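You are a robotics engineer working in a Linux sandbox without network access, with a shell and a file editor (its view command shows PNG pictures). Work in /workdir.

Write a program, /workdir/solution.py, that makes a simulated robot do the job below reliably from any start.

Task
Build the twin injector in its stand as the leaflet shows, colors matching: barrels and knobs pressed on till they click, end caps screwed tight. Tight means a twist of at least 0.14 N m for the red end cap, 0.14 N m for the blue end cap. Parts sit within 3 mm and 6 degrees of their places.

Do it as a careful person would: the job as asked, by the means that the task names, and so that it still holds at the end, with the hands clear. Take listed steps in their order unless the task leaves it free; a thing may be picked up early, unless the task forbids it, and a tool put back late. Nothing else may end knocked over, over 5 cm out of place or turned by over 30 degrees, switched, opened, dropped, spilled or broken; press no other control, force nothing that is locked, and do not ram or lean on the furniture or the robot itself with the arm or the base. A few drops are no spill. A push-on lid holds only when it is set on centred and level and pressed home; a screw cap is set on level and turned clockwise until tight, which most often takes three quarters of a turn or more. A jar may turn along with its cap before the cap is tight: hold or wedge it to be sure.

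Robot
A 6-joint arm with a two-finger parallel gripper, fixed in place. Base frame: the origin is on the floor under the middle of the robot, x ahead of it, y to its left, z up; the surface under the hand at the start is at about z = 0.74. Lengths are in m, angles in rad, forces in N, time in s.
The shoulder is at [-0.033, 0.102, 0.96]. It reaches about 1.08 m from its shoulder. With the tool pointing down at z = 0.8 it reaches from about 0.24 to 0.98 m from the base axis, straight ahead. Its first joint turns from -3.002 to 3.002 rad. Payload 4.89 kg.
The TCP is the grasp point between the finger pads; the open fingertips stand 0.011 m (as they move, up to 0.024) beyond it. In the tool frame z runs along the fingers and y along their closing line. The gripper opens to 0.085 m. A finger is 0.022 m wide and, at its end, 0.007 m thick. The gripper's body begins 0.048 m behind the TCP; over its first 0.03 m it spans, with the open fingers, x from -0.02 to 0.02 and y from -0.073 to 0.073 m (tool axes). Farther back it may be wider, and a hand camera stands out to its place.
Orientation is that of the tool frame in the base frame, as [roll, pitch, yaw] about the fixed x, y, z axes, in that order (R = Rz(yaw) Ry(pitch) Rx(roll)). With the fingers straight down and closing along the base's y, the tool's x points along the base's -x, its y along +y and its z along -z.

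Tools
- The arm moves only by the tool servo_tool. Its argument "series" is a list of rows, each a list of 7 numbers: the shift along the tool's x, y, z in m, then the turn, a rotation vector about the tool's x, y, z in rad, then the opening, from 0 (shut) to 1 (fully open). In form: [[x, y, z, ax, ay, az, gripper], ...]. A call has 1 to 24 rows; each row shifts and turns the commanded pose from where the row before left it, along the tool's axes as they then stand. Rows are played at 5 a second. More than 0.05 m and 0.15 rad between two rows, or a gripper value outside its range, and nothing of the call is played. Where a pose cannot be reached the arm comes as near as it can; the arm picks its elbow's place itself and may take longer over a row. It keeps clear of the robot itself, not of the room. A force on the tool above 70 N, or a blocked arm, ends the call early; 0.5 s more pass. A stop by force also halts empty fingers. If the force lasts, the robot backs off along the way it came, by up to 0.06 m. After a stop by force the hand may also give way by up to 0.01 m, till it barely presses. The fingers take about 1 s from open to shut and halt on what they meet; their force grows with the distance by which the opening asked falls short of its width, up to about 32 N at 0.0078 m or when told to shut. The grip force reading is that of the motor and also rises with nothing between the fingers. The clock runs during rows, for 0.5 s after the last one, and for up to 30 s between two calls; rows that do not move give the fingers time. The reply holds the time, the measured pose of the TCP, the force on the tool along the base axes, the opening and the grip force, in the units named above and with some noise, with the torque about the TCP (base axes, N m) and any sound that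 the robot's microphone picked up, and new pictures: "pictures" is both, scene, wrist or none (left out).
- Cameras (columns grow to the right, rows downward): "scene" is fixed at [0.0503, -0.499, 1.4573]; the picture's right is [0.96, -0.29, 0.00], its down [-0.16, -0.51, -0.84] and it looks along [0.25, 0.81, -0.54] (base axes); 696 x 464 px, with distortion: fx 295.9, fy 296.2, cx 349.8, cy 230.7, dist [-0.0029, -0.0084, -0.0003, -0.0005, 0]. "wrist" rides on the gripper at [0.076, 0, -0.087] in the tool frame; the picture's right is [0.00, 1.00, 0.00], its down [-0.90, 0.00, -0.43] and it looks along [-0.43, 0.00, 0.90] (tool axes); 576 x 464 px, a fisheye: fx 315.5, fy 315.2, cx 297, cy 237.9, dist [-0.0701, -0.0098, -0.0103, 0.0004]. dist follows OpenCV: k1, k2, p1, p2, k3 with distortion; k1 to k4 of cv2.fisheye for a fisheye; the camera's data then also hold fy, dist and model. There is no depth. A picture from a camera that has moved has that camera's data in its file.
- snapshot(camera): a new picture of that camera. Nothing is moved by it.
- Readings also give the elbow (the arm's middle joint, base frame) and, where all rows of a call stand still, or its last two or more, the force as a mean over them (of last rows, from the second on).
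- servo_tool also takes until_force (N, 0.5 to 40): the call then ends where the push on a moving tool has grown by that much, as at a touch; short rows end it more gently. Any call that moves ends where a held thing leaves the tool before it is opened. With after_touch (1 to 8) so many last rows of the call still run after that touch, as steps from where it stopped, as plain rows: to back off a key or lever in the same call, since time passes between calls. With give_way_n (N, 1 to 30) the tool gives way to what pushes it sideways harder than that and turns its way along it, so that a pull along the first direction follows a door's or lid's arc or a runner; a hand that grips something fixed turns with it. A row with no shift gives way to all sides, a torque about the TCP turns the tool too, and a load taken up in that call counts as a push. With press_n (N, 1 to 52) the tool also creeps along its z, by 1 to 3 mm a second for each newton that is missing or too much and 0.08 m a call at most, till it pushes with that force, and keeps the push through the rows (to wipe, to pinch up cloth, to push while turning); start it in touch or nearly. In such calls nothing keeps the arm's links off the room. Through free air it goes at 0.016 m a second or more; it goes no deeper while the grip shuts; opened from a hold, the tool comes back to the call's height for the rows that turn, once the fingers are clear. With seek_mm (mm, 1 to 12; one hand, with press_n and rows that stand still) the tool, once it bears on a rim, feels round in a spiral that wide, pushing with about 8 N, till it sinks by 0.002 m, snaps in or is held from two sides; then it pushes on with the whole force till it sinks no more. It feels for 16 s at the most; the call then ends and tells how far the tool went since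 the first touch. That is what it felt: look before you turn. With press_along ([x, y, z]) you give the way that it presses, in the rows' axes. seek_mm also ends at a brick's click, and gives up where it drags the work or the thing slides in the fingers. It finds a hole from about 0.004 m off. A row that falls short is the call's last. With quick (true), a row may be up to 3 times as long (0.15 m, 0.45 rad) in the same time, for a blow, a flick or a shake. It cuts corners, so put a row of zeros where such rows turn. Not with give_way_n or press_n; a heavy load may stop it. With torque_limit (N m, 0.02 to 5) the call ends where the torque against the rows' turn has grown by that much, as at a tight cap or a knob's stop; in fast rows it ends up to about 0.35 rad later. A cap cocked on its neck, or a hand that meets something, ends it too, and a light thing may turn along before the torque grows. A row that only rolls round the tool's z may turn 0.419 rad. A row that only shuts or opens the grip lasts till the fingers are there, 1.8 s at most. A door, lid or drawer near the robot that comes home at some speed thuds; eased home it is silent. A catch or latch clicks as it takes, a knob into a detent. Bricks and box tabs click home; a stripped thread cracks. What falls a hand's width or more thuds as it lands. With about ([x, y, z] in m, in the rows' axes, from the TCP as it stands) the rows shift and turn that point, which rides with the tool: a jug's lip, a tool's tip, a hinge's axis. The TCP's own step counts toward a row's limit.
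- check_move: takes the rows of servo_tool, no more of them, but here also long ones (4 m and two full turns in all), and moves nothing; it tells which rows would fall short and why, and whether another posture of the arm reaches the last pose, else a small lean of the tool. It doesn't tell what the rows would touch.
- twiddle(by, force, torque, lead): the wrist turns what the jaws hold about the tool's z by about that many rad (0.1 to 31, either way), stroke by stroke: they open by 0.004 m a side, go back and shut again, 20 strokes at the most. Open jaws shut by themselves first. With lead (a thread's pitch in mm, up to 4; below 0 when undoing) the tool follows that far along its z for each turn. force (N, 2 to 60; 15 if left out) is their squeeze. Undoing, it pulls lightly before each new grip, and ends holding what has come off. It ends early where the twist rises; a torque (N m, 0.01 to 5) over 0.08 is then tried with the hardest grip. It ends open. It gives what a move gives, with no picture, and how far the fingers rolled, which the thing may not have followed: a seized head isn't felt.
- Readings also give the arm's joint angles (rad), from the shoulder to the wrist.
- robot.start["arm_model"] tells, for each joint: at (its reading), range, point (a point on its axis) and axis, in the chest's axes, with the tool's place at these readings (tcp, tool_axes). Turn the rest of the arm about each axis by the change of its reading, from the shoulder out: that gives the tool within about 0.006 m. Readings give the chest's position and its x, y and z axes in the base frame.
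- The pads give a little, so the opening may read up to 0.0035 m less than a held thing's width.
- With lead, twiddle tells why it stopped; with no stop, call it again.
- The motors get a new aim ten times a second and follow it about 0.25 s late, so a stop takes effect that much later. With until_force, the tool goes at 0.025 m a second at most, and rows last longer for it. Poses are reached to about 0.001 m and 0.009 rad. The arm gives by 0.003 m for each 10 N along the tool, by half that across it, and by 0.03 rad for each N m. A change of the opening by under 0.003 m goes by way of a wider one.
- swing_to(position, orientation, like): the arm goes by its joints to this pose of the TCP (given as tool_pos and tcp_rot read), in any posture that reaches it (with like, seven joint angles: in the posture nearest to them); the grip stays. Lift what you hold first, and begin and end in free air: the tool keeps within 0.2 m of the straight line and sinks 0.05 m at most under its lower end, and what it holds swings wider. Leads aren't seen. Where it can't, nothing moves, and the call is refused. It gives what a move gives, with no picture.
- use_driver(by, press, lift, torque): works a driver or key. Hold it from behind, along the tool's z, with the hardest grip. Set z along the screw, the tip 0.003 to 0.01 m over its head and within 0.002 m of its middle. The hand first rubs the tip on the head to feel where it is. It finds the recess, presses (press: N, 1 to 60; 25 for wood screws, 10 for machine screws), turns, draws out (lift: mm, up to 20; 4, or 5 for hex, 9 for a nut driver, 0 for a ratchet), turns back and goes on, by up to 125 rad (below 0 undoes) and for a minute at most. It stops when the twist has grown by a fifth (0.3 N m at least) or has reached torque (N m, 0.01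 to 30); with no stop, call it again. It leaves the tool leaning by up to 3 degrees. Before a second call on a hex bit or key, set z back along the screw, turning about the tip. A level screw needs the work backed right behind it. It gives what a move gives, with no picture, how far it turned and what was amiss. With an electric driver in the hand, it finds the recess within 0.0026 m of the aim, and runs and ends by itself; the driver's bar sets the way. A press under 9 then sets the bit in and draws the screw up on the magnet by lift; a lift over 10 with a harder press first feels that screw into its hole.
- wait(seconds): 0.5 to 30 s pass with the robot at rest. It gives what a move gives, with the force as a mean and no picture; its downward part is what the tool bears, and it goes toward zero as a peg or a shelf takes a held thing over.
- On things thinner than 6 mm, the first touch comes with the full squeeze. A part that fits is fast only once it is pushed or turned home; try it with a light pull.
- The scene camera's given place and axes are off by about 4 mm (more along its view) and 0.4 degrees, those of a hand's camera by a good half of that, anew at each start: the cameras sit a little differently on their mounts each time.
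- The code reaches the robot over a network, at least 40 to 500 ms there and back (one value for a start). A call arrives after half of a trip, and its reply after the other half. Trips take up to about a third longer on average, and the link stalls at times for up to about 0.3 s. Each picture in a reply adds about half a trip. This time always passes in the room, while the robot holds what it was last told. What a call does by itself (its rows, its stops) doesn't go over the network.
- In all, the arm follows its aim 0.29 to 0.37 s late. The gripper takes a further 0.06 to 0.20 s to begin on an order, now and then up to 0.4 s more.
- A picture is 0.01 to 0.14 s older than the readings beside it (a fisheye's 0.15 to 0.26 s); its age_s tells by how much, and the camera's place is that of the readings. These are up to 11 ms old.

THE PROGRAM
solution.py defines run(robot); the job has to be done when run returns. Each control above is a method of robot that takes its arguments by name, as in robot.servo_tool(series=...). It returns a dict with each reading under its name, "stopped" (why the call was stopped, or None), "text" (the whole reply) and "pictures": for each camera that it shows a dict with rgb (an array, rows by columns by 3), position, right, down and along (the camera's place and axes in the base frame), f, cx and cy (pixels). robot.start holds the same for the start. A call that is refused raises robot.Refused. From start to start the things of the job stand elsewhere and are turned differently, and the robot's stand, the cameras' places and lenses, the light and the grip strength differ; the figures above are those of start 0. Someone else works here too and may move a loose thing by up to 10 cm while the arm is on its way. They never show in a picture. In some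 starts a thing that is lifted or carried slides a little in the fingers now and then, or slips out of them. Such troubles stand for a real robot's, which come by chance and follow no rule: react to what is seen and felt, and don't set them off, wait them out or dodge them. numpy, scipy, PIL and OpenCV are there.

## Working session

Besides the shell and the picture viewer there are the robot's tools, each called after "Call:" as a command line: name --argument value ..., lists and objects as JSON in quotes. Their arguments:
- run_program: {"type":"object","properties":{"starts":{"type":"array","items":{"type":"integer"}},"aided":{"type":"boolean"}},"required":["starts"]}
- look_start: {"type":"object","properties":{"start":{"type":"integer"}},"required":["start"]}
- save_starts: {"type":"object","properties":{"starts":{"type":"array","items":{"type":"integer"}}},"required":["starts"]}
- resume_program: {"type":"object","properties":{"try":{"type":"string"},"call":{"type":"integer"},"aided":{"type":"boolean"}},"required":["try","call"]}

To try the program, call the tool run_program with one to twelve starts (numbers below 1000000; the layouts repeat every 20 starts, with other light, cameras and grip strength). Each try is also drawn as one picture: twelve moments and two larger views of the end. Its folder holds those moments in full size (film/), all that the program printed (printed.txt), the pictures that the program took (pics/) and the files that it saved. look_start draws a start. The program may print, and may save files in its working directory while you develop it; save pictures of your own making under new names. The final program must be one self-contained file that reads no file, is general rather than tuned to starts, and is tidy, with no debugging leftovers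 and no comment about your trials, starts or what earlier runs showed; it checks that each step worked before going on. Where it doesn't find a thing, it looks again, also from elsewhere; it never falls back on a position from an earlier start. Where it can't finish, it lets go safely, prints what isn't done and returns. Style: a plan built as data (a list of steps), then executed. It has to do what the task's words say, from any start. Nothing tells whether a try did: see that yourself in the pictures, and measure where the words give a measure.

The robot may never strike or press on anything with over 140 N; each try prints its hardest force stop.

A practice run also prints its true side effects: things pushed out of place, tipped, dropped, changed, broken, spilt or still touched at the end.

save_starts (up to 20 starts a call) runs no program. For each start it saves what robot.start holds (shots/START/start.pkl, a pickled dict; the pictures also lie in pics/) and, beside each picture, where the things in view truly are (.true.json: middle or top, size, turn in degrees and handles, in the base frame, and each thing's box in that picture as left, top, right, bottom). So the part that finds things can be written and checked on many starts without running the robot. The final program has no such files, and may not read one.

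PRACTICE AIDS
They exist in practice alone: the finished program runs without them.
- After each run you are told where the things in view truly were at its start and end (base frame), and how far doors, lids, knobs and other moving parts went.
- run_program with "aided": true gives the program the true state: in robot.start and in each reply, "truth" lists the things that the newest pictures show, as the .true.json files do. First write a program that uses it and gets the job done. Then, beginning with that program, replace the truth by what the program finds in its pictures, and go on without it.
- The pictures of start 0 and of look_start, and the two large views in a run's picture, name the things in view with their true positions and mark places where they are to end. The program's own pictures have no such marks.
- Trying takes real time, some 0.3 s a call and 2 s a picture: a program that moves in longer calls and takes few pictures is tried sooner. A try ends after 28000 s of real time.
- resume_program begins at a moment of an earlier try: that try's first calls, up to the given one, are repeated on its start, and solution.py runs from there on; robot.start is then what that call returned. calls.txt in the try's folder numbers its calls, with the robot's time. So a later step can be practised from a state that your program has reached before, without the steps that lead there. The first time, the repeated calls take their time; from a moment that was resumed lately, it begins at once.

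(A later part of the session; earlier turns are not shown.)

View /workdir/v/a.png

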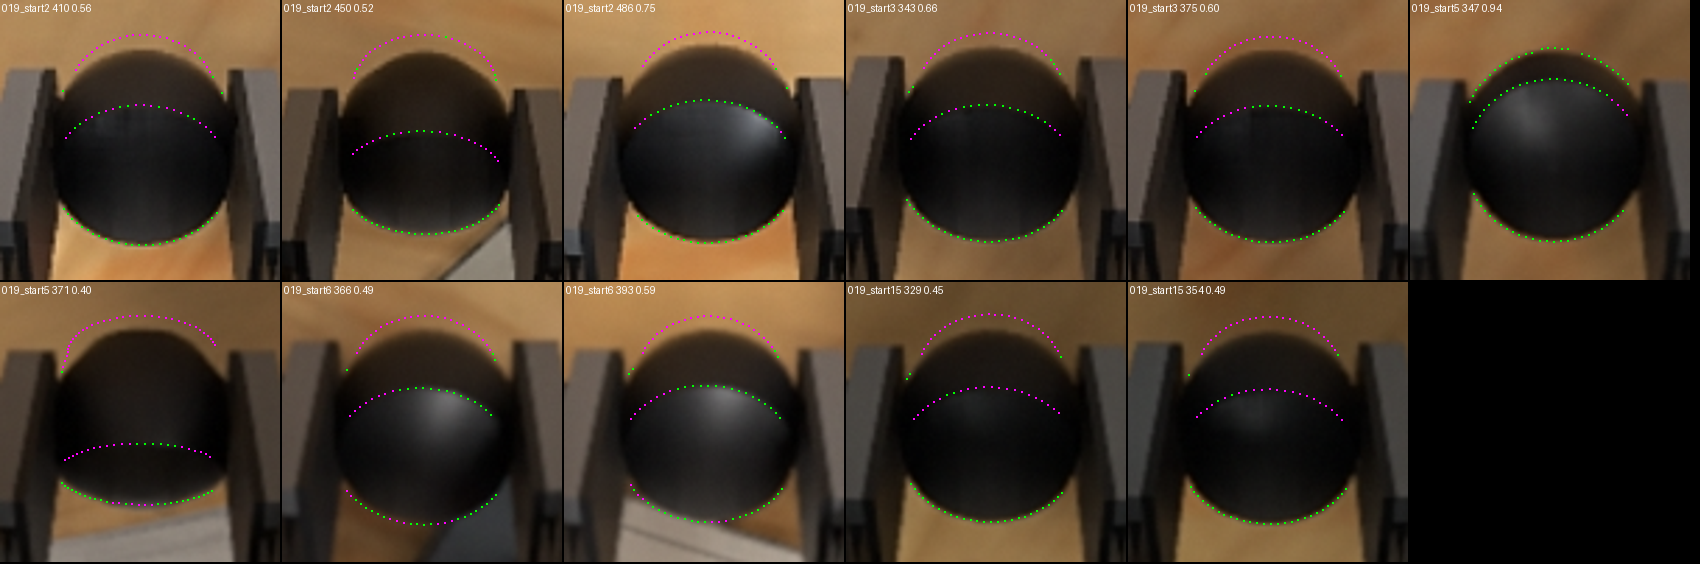

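```bash
cd /workdir; ls; wc -l src/*.py; cat src/10_geometry.py src/20_shapes.py
```

```text
cal.pkl
cal1.py
cam.py
col1.py
data.py
dev.py
devtail.py
dump.py
ex
ex1.py
inhand.pkl
lay
lg.py
lib0.py
lib1.py
meas.py
mk.py
mkex.py
mont.py
nt.sh
pics
runs
rv.py
shots
show.py
solution.py
sp.py
src
src_019
src_old
start0
t1.py
t_board.py
t_cal.py
t_close.py
t_det.py
t_dim.py
t_fit.py
t_hand.py
t_inhand.py
t_leaf.py
t_moved.py
t_off.py
t_plan.py
t_slide.py
v
  245 src/10_geometry.py
   67 src/20_shapes.py
   42 src/25_kinds.py
  276 src/30_vision.py
  179 src/40_search.py
  160 src/50_arm.py
  163 src/60_plan.py
  140 src/70_scene.py
  404 src/80_job.py
 1676 total
import copy
import itertools
from dataclasses import dataclass, field
from functools import lru_cache, reduce

import cv2
import numpy as np
from scipy import ndimage
from scipy.optimize import least_squares
from scipy.spatial import ConvexHull, cKDTree
from scipy.spatial.transform import Rotation

MM = 1e-3
BENCH = 0.74
X, Y, Z = np.eye(3)


# ---------------------------------------------------------------- poses (4 x 4 matrices)

def pose(p=(0, 0, 0), R=np.eye(3)):
    T = np.eye(4)
    T[:3, :3], T[:3, 3] = R, p
    return T


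def rot(vector):
    return Rotation.from_rotvec(vector).as_matrix()


def rotvec(R):
    return Rotation.from_matrix(R).as_rotvec()


def inv(T):
    return pose(-T[:3, :3].T @ T[:3, 3], T[:3, :3].T)


def apply(T, points):
    return np.asarray(points, float) @ T[:3, :3].T + T[:3, 3]


def shifted(T, by):
    return pose(T[:3, 3] + by, T[:3, :3])


def turned(T, vector, about):
    """T after a turn by a rotation vector about a point."""
    R = rot(vector)
    return pose(about + R @ (T[:3, 3] - about), R @ T[:3, :3])


def between(a, b, step, turn=0.14):
    """Poses on the straight way from a to b, b the last of them."""
    shift, vector = b[:3, 3] - a[:3, 3], rotvec(a[:3, :3].T @ b[:3, :3])
    n = max(1, int(np.ceil(max(np.linalg.norm(shift) / step, np.linalg.norm(vector) / turn))))
    return [pose(a[:3, 3] + shift * i / n, a[:3, :3] @ rot(vector * i / n)) for i in range(1, n + 1)]


def unit(v):
    return v / (np.linalg.norm(v, axis=-1, keepdims=True) + 1e-12)


def wrap(angle):
    return (angle + np.pi) % (2 * np.pi) - np.pi


def heading(v):
    return np.arctan2(v[..., 1], v[..., 0])


def slant(T):
    """The angle between a pose's z and the vertical."""
    return np.arccos(np.clip(T[2, 2], -1, 1))


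def raising(up):
    """The shortest turn that brings a direction to the vertical."""
    axis = np.cross(up, Z)
    return rot(np.arccos(np.clip(unit(np.array(up))[2], -1, 1)) * (unit(axis) if np.linalg.norm(axis) > 1e-9 else Y))


def hand_axes(yaw, lean=0.0):
    """Fingers down, the camera looking toward yaw, the fingers leaning that way by lean."""
    return rot(yaw * Z) @ rot(-lean * Y) @ np.diag([-1.0, 1.0, -1.0])


# ---------------------------------------------------------------- solids

RED, BLUE, GOLD, DARK, STEEL, WOOD, PINE, HOLE, CHROME, ELSE = range(10)
FAR = 35 * MM


def span(a, b, n):
    return np.linspace(a, b, max(2, int(np.ceil(n)) + 1))


def outside(*excess):
    """The distance from a solid (below zero within it), given how far points stand out along each of its axes."""
    return np.sqrt(sum(np.maximum(e, 0) ** 2 for e in excess)) + np.minimum(reduce(np.maximum, excess), 0)


class Box:
    """A box from corner lo to corner hi, in mm."""

    def __init__(self, color, lo, hi):
        self.color = color
        self.lo, self.hi = np.minimum(lo, hi) * MM, np.maximum(lo, hi) * MM

    def moved(self, by):
        return Box(self.color, (self.lo + by) / MM, (self.hi + by) / MM)

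    def cast(self, eye, rays):
        """How far along each ray it is hit (inf: not at all)."""
        step = 1 / np.where(np.abs(rays) < 1e-9, 1e-9, rays)
        a, b = (self.lo - eye) * step, (self.hi - eye) * step
        near, far = np.minimum(a, b).max(-1), np.maximum(a, b).min(-1)
        return np.where((near <= far) & (near > 0), near, np.inf)

    def distance(self, points):
        return outside(*(np.maximum(lo - p, p - hi) for p, lo, hi in zip(points.T, self.lo, self.hi)))

    def edges(self, eye, step):
        """Points and tangents along what may show as its outline."""
        for axis in range(3):
            if self.hi[axis] - self.lo[axis] > 3 * step:
                along = span(self.lo[axis] + step, self.hi[axis] - step, (self.hi - self.lo)[axis] / step - 2)
                others = [i for i in range(3) if i != axis]
                for corner in itertools.product(*zip(self.lo[others], self.hi[others])):
                    points = np.zeros((len(along), 3))
                    points[:, axis], points[:, others] = along, corner
                    yield points, np.tile(np.eye(3)[axis], (len(along), 1))

    def skin(self, step):
        """Points all over it."""
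        axes = [span(a, b, (b - a) / step) for a, b in zip(self.lo, self.hi)]
        points = np.stack(np.meshgrid(*axes), -1).reshape(-1, 3)
        return points[self.distance(points) > -1e-6]


class Drum:
    """A cylinder or cone along z at (x, y), from height z0 and radius r0 to z1 and r1, in mm."""

    def __init__(self, color, z0, z1, r0, r1=None, x=0.0, y=0.0):
        self.color = color
        self.z, self.r = np.array([z0, z1]) * MM, np.array([r0, r0 if r1 is None else r1]) * MM
        self.centre = np.array([x, y, 0]) * MM

    def moved(self, by):
        return Drum(self.color, *(self.z + by[2]) / MM, *self.r / MM, *(self.centre + by)[:2] / MM)

    def cast(self, eye, rays):
        o = np.broadcast_to(eye - self.centre, rays.shape)
        slope = (self.r[1] - self.r[0]) / (self.z[1] - self.z[0])
        r, dr = self.r[0] + slope * (o[:, 2] - self.z[0]), slope * rays[:, 2]
        a = (rays[:, :2] ** 2).sum(1) - dr ** 2
        b = (o[:, :2] * rays[:, :2]).sum(1) - r * dr
        c = (o[:, :2] ** 2).sum(1) - r ** 2
        best = np.full(len(rays), np.inf)
        with np.errstate(invalid="ignore", divide="ignore"):
            t = (-b - np.sqrt(b * b - a * c)) / a
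            z = o[:, 2] + t * rays[:, 2]
            best = np.where((t > 0) & (z >= self.z[0]) & (z <= self.z[1]), t, best)
            for z, radius in zip(self.z, self.r):
                t = (z - o[:, 2]) / rays[:, 2]
                inside = ((o[:, :2] + t[:, None] * rays[:, :2]) ** 2).sum(1) <= radius ** 2
                best = np.where(inside & (t > 0) & (t < best), t, best)
        return best

    def distance(self, points):
        x, y, z = (points - self.centre).T
        return outside(np.hypot(x, y) - np.interp(z, self.z, self.r), np.maximum(self.z[0] - z, z - self.z[1]))

    def ring(self, z, radius, step):
        a = span(0, 2 * np.pi, max(8, 2 * np.pi * radius / step))[:-1]
        out = np.stack([np.cos(a), np.sin(a), 0 * a], 1)
        return self.centre + z * Z + radius * out, np.cross(Z, out)

    def edges(self, eye, step):
        length = self.z[1] - self.z[0]
        yield self.ring(self.z[1], self.r[1], step)
        if length > MM:
            yield self.ring(self.z[0], self.r[0], step)
        o = eye - self.centre
        distance = np.hypot(o[0], o[1])
        if length > 3 * step and distance > 1.05 * self.r.max():
            share = span(0, 1, length / step)[1:-1, None]
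            for side in (-1, 1):
                out = rot((heading(o) + side * np.arccos(self.r.mean() / distance)) * Z)[:, 0]
                a, b = (self.centre + z * Z + r * out for z, r in zip(self.z, self.r))
                yield a + share * (b - a), np.tile(unit(b - a), (len(share), 1))

    def skin(self, step):
        shares = span(0, 1, (self.z[1] - self.z[0]) / step)
        rings = [self.ring(z, r, step)[0] for z, r in zip(np.interp(shares, [0, 1], self.z),
                                                          np.interp(shares, [0, 1], self.r))]
        return np.concatenate(rings + [self.ring(self.z[1], self.r[1] / 2, step)[0]])


class Shape:
    """A part's solids, with its origin in the middle of its underside."""

    def __init__(self, *solids, step=6 * MM):
        self.solids = solids
        skins = [s.skin(step) for s in solids]
        self.skin = np.concatenate(skins)
        self.los, self.his = np.array([s.min(0) for s in skins]), np.array([s.max(0) for s in skins])
        self.bounds = Box(ELSE, self.los.min(0) / MM, self.his.max(0) / MM)
        self.middle = (self.bounds.lo + self.bounds.hi) / 2
        self.corners = self.skin[ConvexHull(self.skin).vertices]

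    def distance(self, points):
        return np.min([s.distance(points) for s in self.solids], 0)

    def gap(self, T, points):
        """How near points come to the shape at pose T, FAR at the most."""
        local, least = apply(inv(T), points), FAR
        local = local[self.bounds.distance(local) < FAR]
        if not len(local):
            return FAR
        bounds = outside(*np.maximum(self.los - local.max(0), local.min(0) - self.his).T)
        for i in np.argsort(bounds):
            if bounds[i] < max(least, 0):
                least = min(least, self.solids[i].distance(local).min())
        return least

    def apart(self, a, b):
        """How far the shape's corners are at the most from pose a to pose b."""
        return np.linalg.norm(apply(a, self.corners) - apply(b, self.corners), axis=1).max()

    def lowest(self, T):
        return apply(T, self.corners)[:, 2].min()

    def highest(self, T):
        return apply(T, self.corners)[:, 2].max()

    def cast(self, eye, rays):
        """The distance and the color that each ray meets (ELSE where it misses)."""
        distances = np.stack([s.cast(eye, rays) for s in self.solids])
        colors = np.array([s.color for s in self.solids])[distances.argmin(0)]
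        nearest = distances.min(0)
        return nearest, np.where(np.isfinite(nearest), colors, ELSE)

    def edges(self, eye, step):
        points, tangents = zip(*(e for s in self.solids for e in s.edges(eye, step)))
        return np.concatenate(points), np.concatenate(tangents)


# ---------------------------------------------------------------- the parts and the hand

PITCH = 36
SIDES = {"red": (RED, -1), "blue": (BLUE, 1)}

STAND = Shape(
    Box(DARK, (-84.8, -54.8, 0), (84.8, 54.8, 11.7)),
    *(Box(color, (38.2 * s, -50.8, 11.7), (65.8 * s, -34.5, 11.8)) for color, s in SIDES.values()),
    *(Box(DARK, (40 * s, -28, 11.7), (65 * s, 28, 52)) for _, s in SIDES.values()))

BLOCK = Shape(
    Drum(CHROME, 0, 20, 7),
    Box(STEEL, (-58.6, -21.7, 20), (58.6, 21.7, 48)),
    *(Drum(color, 48, 48.05, 20.45, x=PITCH * s) for color, s in SIDES.values()),
    *(Drum(STEEL, 48.05, 48.1, 12.8, x=PITCH * s) for _, s in SIDES.values()),
    *(Box(color, (27.7 * s, -21.75, 35), (44.3 * s, 21.75, 44)) for color, s in SIDES.values()))

BARRELS = {side: Shape(Drum(color, 0, 15, 10), Drum(color, 15, 119, 18.93), Drum(HOLE, 119, 119.05, 16.4))
           for side, (color, _) in SIDES.items()}

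CAPS = {side: Shape(Drum(color, 0, 17.7, 22.75, 23.15), Drum(HOLE, 17.7, 17.75, 5.5))
        for side, (color, _) in SIDES.items()}

PLUNGER = Shape(Drum(CHROME, 0, 15.3, 14.35), Drum(STEEL, 15.3, 17.3, 14.35),
                Drum(CHROME, 17.3, 135.3, 4.45), Drum(CHROME, 135.3, 154.4, 3))

YOKE = Shape(Box(GOLD, (-55.7, -11.75, 0), (55.7, 11.75, 12.3)),
             *(Drum(HOLE, -0.05, 12.35, 3.6, x=PITCH * s) for s in (-1, 1)))

KNOB = Shape(Drum(HOLE, 0, 10.5, 11.5, 13.7), Drum(HOLE, 10.5, 20.3, 13.7, 12.1), Drum(DARK, 20.3, 23.5, 12.1, 1))

BOARD = Shape(Box(PINE, (-100, -90, 0), (100, 90, 22)),
              Drum(HOLE, 22, 22.05, 8, y=-50), *(Drum(HOLE, 22, 22.05, 10.5, x=50 * s, y=45) for s in (-1, 1)))

LEAFLET = Shape(Box(STEEL, (-210, 0, 0), (210, 4, 300)))

WALL = Shape(Box(ELSE, (-700, 0, 0), (700, 1, 420)), step=20 * MM)


def fingertip(width):
    """How far beyond the TCP the fingers end at an opening."""
    return np.sqrt(0.0571 ** 2 - (width / 2 - 0.0049) ** 2) - 0.032


def finger_boxes(width):
    """The fingers, their links and the palm at an opening, in the tool frame."""
    w, tip = width / 2 / MM, fingertip(width) / MM
    boxes = [Box(DARK, (-20, -28, -95), (20, 28, -48))]
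    for s in (-1, 1):
        boxes += [Box(DARK, (-11, s * w, tip - 38), (11, s * (w + 7), tip)),
                  Box(DARK, (-8, s * w, tip - 38), (8, s * (w + 12), tip - 18)),
                  Box(DARK, (-14, s * (w + 1), tip - 56), (14, s * (w + 24), tip - 37))]
        for share in np.linspace(0, 1, 6):
            y, z = (w + 8) * (1 - share) + 13 * share, (tip - 50) * (1 - share) - 82 * share
            boxes.append(Box(DARK, (-20, s * (y - 6), z - 6), (20, s * (y + 6), z + 6)))
            y, z = (w + 24) * (1 - share) + (52 + w / 4) * share, (tip - 44) * (1 - share) + (-66 - w / 2) * share
            boxes.append(Box(DARK, (-14, s * (y - 8), z - 7), (14, s * (y + 7), z + 7)))
    return boxes


@lru_cache(maxsize=None)
def hand(width):
    """The fingers at an opening, and with some room to spare the gripper's body, its plug and the camera."""
    return Shape(*finger_boxes(width), Drum(DARK, -240, -88, 46), Box(DARK, (-63, -27, -125), (-35, 27, -71)),
                 Box(DARK, (35, -13, -127), (70, 13, -90)), Box(DARK, (57, -20, -119), (105, 20, -73)))
```

```bash
cd /workdir; cat src/25_kinds.py src/30_vision.py
```

```text
@dataclass(frozen=True)
class Grip:
    """The fingers pinch a part across an axis, at a point of it, and reach so far past that point."""
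    point: tuple
    width: float
    depth: float
    across: int = 1


@dataclass(eq=False)
class Kind:
    """rests: for each way that it can lie, its axis that points up and how many lifts that is from upright."""
    name: str
    shape: Shape
    rests: list
    grips: list = ()
    round: bool = False
    count: int = 1


def tipped(degrees, toward=X):
    return np.cos(np.radians(degrees)) * Z + np.sin(np.radians(degrees)) * toward


ROUND_RESTS = [(Z, 0), (X, 1), (-Z, 2)]
BAR_RESTS = [(Z, 0), (X, 1), (-X, 1), (Y, 2), (-Y, 2), (-Z, 2)]

KINDS = {kind.name: kind for kind in [
    Kind("leaflet", LEAFLET, [(tipped(30, -Y), 0)]),
    Kind("stand", STAND, [(Z, 0)]),
    Kind("board", BOARD, [(Z, 0)]),
    Kind("block", BLOCK, BAR_RESTS + [(tipped(21 * s), 0) for s in (-1, 1)] + [(tipped(54 * s, Y), 2) for s in (-1, 1)],
         [Grip((x, 0, 34), 43.4, 16) for x in (0, -14, 14, -36, 36)] + [Grip((x, 0, 34), 28, 14, 2) for x in (-36, 36)]),
    *(Kind(f"{side} barrel", BARRELS[side], ROUND_RESTS, [Grip((0, 0, z), 38, 14) for z in (91, 75, 55)], True)
      for side in SIDES),
    *(Kind(f"{side} cap", CAPS[side], ROUND_RESTS, [Grip((0, 0, 11), 46.3, 6)], True) for side in SIDES),
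    Kind("yoke", YOKE, [(Z, 0), (X, 1), (Y, 2)],
         [Grip((x, 0, 8), 23.5, 4.5) for x in (0, -14, 14, -36, 36)] + [Grip((36, 0, 6), 12.3, 6, 2)]),
    Kind("plunger", PLUNGER, [(Z, 0), (tipped(94.7), 1)], [Grip((0, 0, z), 8.9, 14) for z in (124, 90, 50)], True, 2),
    Kind("knob", KNOB, ROUND_RESTS[:2], [Grip((0, 0, 10.5), 27.3, 7.5)], True, 2)]}


# ---------------------------------------------------------------- pictures

GAMMA = 2.2


def soft(x, lo, hi):
    """0 at lo, rising evenly to 1 at hi."""
    return np.clip((x - lo) / (hi - lo), 0, 1)


def chroma(rgb):
    logs = np.log(rgb.astype(np.float32) + 8)
    return logs[..., 0] - logs[..., 1], logs[..., 2] - logs[..., 1], logs[..., 1]


def sample(image, uv, mode=cv2.INTER_LINEAR):
    """The image's values at pixel places (zero outside it)."""
    flat = np.asarray(uv, np.float32).reshape(-1, 2)
    padded = np.pad(flat, ((0, -len(flat) % 1024), (0, 0))).reshape(-1, 1024, 2)
    values = cv2.remap(image, padded, None, mode)
    return values.reshape(-1, *image.shape[2:])[:len(flat)].reshape(*uv.shape[:-1], *image.shape[2:])


@dataclass
class Optics:
    """What is learnt about the hand camera: its mount's error and the bench's color in it."""
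    mount: np.ndarray = field(default_factory=lambda: np.zeros(6))
    wood: np.ndarray = field(default_factory=lambda: np.array([0.27, -0.43]))

    def learn_color(self, replies):
        a, b, light = chroma(np.stack([r["pictures"]["wrist"]["rgb"][:280:4, ::4] for r in replies]))
        woody = (a > 0.08) & (a < 0.6) & (b < -0.2) & (b > -0.9) & (light > 4.0)
        if woody.sum() > 500:
            self.wood = np.array([np.median(a[woody]), np.median(b[woody])])


def tool_pose(reply):
    return pose(reply["tool_pos"], Rotation.from_euler("xyz", reply["tcp_rot"]).as_matrix())


class View:
    """One picture of the hand camera."""

    def __init__(self, reply, optics):
        picture = reply["pictures"]["wrist"]
        self.tool, self.width, self.rgb = tool_pose(reply), reply["width"], picture["rgb"]
        axes = np.stack([picture["right"], picture["down"], picture["along"]], 1)
        self.given = pose(picture["position"], Rotation.from_matrix(axes).as_matrix())
        self.focal, self.centre = np.array([picture["f"], picture["fy"]]), np.array([picture["cx"], picture["cy"]])
        self.lens = np.r_[picture["dist"][:4][::-1], 1.0]
        self.light = (self.rgb.astype(np.float32) / 255) ** GAMMA
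        self.mount(optics.mount)
        self.classify(optics.wood)
        self.clear = self.unhidden()

    def mount(self, error):
        T = self.given @ pose(error[:3], rot(error[3:6]))
        self.eye, self.axes = T[:3, 3], T[:3, :3]

    def classify(self, wood):
        """self.odds[row, column, color]: how well a pixel fits each color."""
        a, b, light = chroma(cv2.GaussianBlur(self.rgb.astype(np.float32), (0, 0), 0.6))
        a, b = a - wood[0], b - wood[1]
        woody = soft(np.abs(a - 0.03), 0.26, 0.16) * soft(b, 0.25, 0.15) * soft(b, -0.4, -0.25)
        lit = (woody > 0.9) & (light > 3.9)
        light = light - (np.median(light[lit]) if lit.sum() > 3000 else 4.95)
        blue = soft(b - a, 0.9, 1.25)
        red = soft(a + 0.6 * b, 0.25, 0.5) * soft(a, 0.05, 0.25)
        neutral = soft(b - a, 0.25, 0.5) * (1 - blue) * soft(a, 0.05, -0.08)
        odds = np.ones(a.shape + (ELSE + 1,), np.float32)
        odds[..., RED], odds[..., BLUE], odds[..., WOOD] = red, blue, woody * soft(light, -1.3, -0.8)
        odds[..., GOLD] = soft(b + 0.8 * a, -0.17, -0.33)
        odds[..., PINE] = woody * soft(a + b, 0.0, -0.07)
        odds[..., DARK] = neutral * soft(light, -0.1, -0.5)
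        odds[..., STEEL] = neutral * soft(light, -0.85, -0.45)
        odds[..., HOLE] = soft(light, -0.2, -0.8)
        self.odds = odds.astype(np.float16)

    def unhidden(self):
        """The pixels inside the lens's circle that the fingers leave free."""
        mask = np.zeros(self.rgb.shape[:2], np.uint8)
        cv2.circle(mask, tuple(int(c) for c in self.centre), int(self.focal[0] * 0.93), 1, -1)
        return self.masked(mask, finger_boxes(self.width), self.tool, 5)

    def masked(self, mask, solids, T, size):
        for solid in solids:
            uv = self.project(apply(T, solid.skin(10 * MM)))
            uv = uv[np.abs(uv - self.centre).max(1) < 600]
            if len(uv) > 2:
                cv2.fillConvexPoly(mask, cv2.convexHull(np.round(uv).astype(np.int32)), 0)
        return cv2.erode(mask, np.ones((size, size), np.uint8), borderValue=0)

    def past(self, load):
        """The same view without the pixels that a held part covers."""
        view = copy.copy(self)
        if load:
            view.clear = self.masked(self.clear.copy(), load.shape.solids, self.tool @ load.pose, 9)
        return view

    def project(self, points):
        q = (points - self.eye) @ self.axes
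        radius = np.hypot(q[..., 0], q[..., 1]) + 1e-12
        angle = np.arctan2(radius, q[..., 2])
        bent = np.where(angle < 1.3, angle * np.polyval(self.lens, angle * angle), 9.0)
        return q[..., :2] * (bent / radius)[..., None] * self.focal + self.centre

    def rays(self, uv):
        m = (uv - self.centre) / self.focal
        bent = np.linalg.norm(m, axis=-1) + 1e-12
        angle = bent
        for _ in range(8):
            angle = bent / np.polyval(self.lens, np.minimum(angle * angle, 1.7))
        return np.concatenate([m * (np.sin(angle) / bent)[..., None], np.cos(angle)[..., None]], -1) @ self.axes.T

    def on_level(self, uv, z):
        rays = self.rays(uv)
        return self.eye + rays * ((z - self.eye[2]) / rays[..., 2])[..., None]

    def sees(self, points):
        return sample(self.clear, self.project(points), cv2.INTER_NEAREST) > 0

    def odds_at(self, uv):
        column = np.clip(np.round(uv[..., 0]).astype(int), 0, self.odds.shape[1] - 1)
        row = np.clip(np.round(uv[..., 1]).astype(int), 0, self.odds.shape[0] - 1)
        return self.odds[row, column].astype(np.float32)


# ---------------------------------------------------------------- the camera's mount, from the bench's grain

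def grain_matches(views, centre):
    """Rows (view, view, pixel, pixel) for spots of the bench's grain that two views show."""
    ticks = np.arange(-0.36, 0.36, MM)
    plane = np.stack(np.meshgrid(centre[0] + ticks, centre[1] + ticks, [BENCH]), -1)[:, :, 0]
    flats = []
    for view in views:
        uv = view.project(plane).astype(np.float32)
        bare = (view.odds[..., WOOD] > 0.8).astype(np.uint8) * view.clear
        bare = cv2.remap(bare, uv, None, cv2.INTER_NEAREST) * (unit(view.eye - plane)[..., 2] > 0.62)
        tone = np.log(cv2.remap(view.rgb[..., 1].astype(np.float32), uv, None, cv2.INTER_CUBIC).clip(0) + 8)
        tone = cv2.GaussianBlur(tone, (0, 0), 1.0) - cv2.GaussianBlur(tone, (0, 0), 4.0)
        flats.append((np.clip(128 + 1500 * tone, 0, 255).astype(np.uint8),
                      cv2.erode(bare.astype(np.uint8), np.ones((29, 29), np.uint8), borderValue=0)))
    rows = []
    for i, j in itertools.combinations(range(len(views)), 2):
        (first, bare_first), (second, bare_second) = flats[i], flats[j]
        both = bare_first & bare_second
        spots = cv2.goodFeaturesToTrack(first, 80, 0.03, 16, mask=both, blockSize=13) if both.sum() > 2000 else None
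        if spots is None:
            continue
        found, ok, _ = cv2.calcOpticalFlowPyrLK(first, second, spots, None, winSize=(23, 23), maxLevel=2)
        for a, b in zip(spots[ok > 0], found[ok > 0]):
            if np.linalg.norm(a - b) < 12:
                patches = [cv2.getRectSubPix(image, (23, 23), tuple(map(float, p))).ravel()
                           for image, p in ((first, a), (second, b))]
                if np.corrcoef(*patches)[0, 1] > 0.75:
                    rows.append([i, j, *views[i].project(plane[0, 0] + np.r_[a, 0] * MM),
                                 *views[j].project(plane[0, 0] + np.r_[b, 0] * MM)])
    return np.array(rows).reshape(-1, 6)


def calibrate(views, centre):
    """The mount's error that makes the views agree on the grain of the bench."""
    rows = grain_matches(views, centre)

    def misses(x):
        points, pixels = np.zeros((len(rows), 3)), np.zeros((len(rows), 2))
        for k, view in enumerate(views):
            view.mount(x[:6] * MM)
            points[rows[:, 0] == k] = view.on_level(rows[rows[:, 0] == k, 2:4], BENCH + x[6] * MM)
        for k, view in enumerate(views):
            pixels[rows[:, 1] == k] = view.project(points[rows[:, 1] == k])
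        return np.r_[(pixels - rows[:, 4:]).ravel(), x * 0.05]

    result = least_squares(misses, np.zeros(7), loss="soft_l1", f_scale=0.3)
    result = least_squares(misses, result.x, loss="cauchy", f_scale=0.4)
    return result.x * MM


# ---------------------------------------------------------------- fitting a shape to edges

@dataclass
class Fit:
    pose: np.ndarray
    support: float
    count: int


class Trace:
    """A shape's outline in one view, with the picture's edges across each of its points."""

    def __init__(self, shape, T, view, reach, others):
        local = inv(T)
        eye = apply(local, view.eye)
        pixel = np.linalg.norm(eye - shape.middle) / view.focal[0]
        points, tangents = shape.edges(eye, max(2.5 * pixel, 1.0 * MM))
        world = apply(T, points)
        uv = view.project(world)
        along = view.project(apply(T, points + 1e-4 * tangents)) - uv
        normal = unit(along)[:, ::-1] * [1, -1]
        distance = np.linalg.norm(points - eye, axis=1)
        sides = [shape.cast(eye, view.rays(uv + s * 0.4 * normal) @ T[:3, :3]) for s in (-1, 1)]
        colors = np.stack([color for _, color in sides], 1)
        keep = (colors[:, 0] != colors[:, 1]) & (np.minimum(sides[0][0], sides[1][0]) > distance - 8 * MM)
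        keep &= np.linalg.norm(along, axis=1) > 0.2e-4 / pixel
        for s in (-2, 2):
            keep &= sample(view.clear, uv + s * normal, cv2.INTER_NEAREST) > 0
        for other, where in others:
            rays = unit(world - view.eye) @ where[:3, :3]
            keep &= other.cast(apply(inv(where), view.eye), rays)[0] > distance - 2 * MM
        self.view, self.points, self.normal, self.colors = view, points[keep], normal[keep], colors[keep]
        self.uv = uv[keep]
        self.offsets = np.arange(-reach, reach + 0.1, 0.5)
        if len(self.points):
            self.search(reach)

    def search(self, reach):
        """self.merit: how much each offset looks like the edge; self.exact: that edge's exact offset."""
        wide = np.arange(-reach - 5, reach + 5.1, 0.5)
        line = self.uv[:, None] + wide[:, None] * self.normal[:, None]
        sideways = self.normal[:, None, ::-1] * [1, -1]
        profile = sum(sample(self.view.light, line + s * sideways, cv2.INTER_CUBIC) for s in (-0.8, 0, 0.8)) / 3
        profile *= 255 / GAMMA * (profile.mean(1, keepdims=True).clip(0) + 0.005) ** (1 / GAMMA - 1)
        slope = np.linalg.norm(ndimage.gaussian_filter1d(profile, 1.3, axis=1, order=1), axis=2) * 2

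        def beside(values, pixels):
            return values[:, 10 + round(2 * pixels):][:, :len(self.offsets)]

        before, here, after = (beside(slope, pixels) for pixels in (-0.5, 0, 0.5))
        peak = (here >= before) & (here > after)
        self.exact = self.offsets + peak * 0.25 * (after - before) / np.maximum(2 * here - before - after, 1e-6)
        odds = self.view.odds_at(line)
        match = 1.0
        for side, way in enumerate((-1, 1)):
            own = odds[np.arange(len(line)), :, self.colors[:, side]]
            plain = (self.colors[:, 1 - side] == ELSE) & (self.colors[:, side] != CHROME)
            inside = np.maximum(beside(own, 2 * way), 0.8 * plain[:, None] * beside(own, 5 * way))
            match = match * inside * (1 - 0.7 * plain[:, None] * beside(own, -2 * way))
        free = beside(sample(self.view.clear, line, cv2.INTER_NEAREST), 0)
        self.merit = peak * free * match * here / (here + 12) * soft(here, 2, 5)

    def jacobian(self, T, pivot):
        """Pixels across the outline for each shift and each turn about the pivot."""
        world = apply(T, self.points)
        pull = np.stack([((self.view.project(world + 1e-5 * e) - self.uv) * self.normal).sum(1) / 1e-5
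                         for e in np.eye(3)], 1)
        return np.hstack([pull, np.cross(world - pivot, pull)])


def fit(shape, T, views, sigma, others=(), reaches=(10, 5, 3), pivot=None, axes=np.eye(3)):
    """The pose near T at which the shape's outline lies on the views' edges.

    sigma: how far T may be off, in shifts along the axes and turns about them at the pivot (a point of the shape).
    """
    pivot = shape.middle if pivot is None else pivot
    frame = np.kron(np.eye(2), axes) * sigma
    total = np.zeros(6)
    for reach in reaches:
        traces = [t for t in (Trace(shape, T, view, reach, others) for view in views) if len(t.points)]
        if not traces:
            return Fit(T, 0.0, 0)
        about = apply(T, pivot)
        J = np.concatenate([t.jacobian(T, about) for t in traces]) @ frame
        merit, exact = np.concatenate([t.merit for t in traces]), np.concatenate([t.exact for t in traces])
        rows, step = np.arange(len(J)), np.zeros(6)
        for spread in np.geomspace(reach, max(0.5, reach / 5), 8):
            liking = merit / (1 + ((exact - (J @ step)[:, None]) / spread) ** 2) ** 2
            best = liking.argmax(1)
            weight = liking[rows, best]
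            step = np.linalg.solve(J.T @ (J * weight[:, None]) + np.eye(6), J.T @ (weight * exact[rows, best]) - total)
        total += step
        move = frame @ step
        T = shifted(turned(T, move[3:], about), move[:3])
    met = (np.abs(exact[rows, best] - J @ step) < 1.0) * soft(merit[rows, best], 0.05, 0.3)
    return Fit(T, float(met.mean()), len(met))
```

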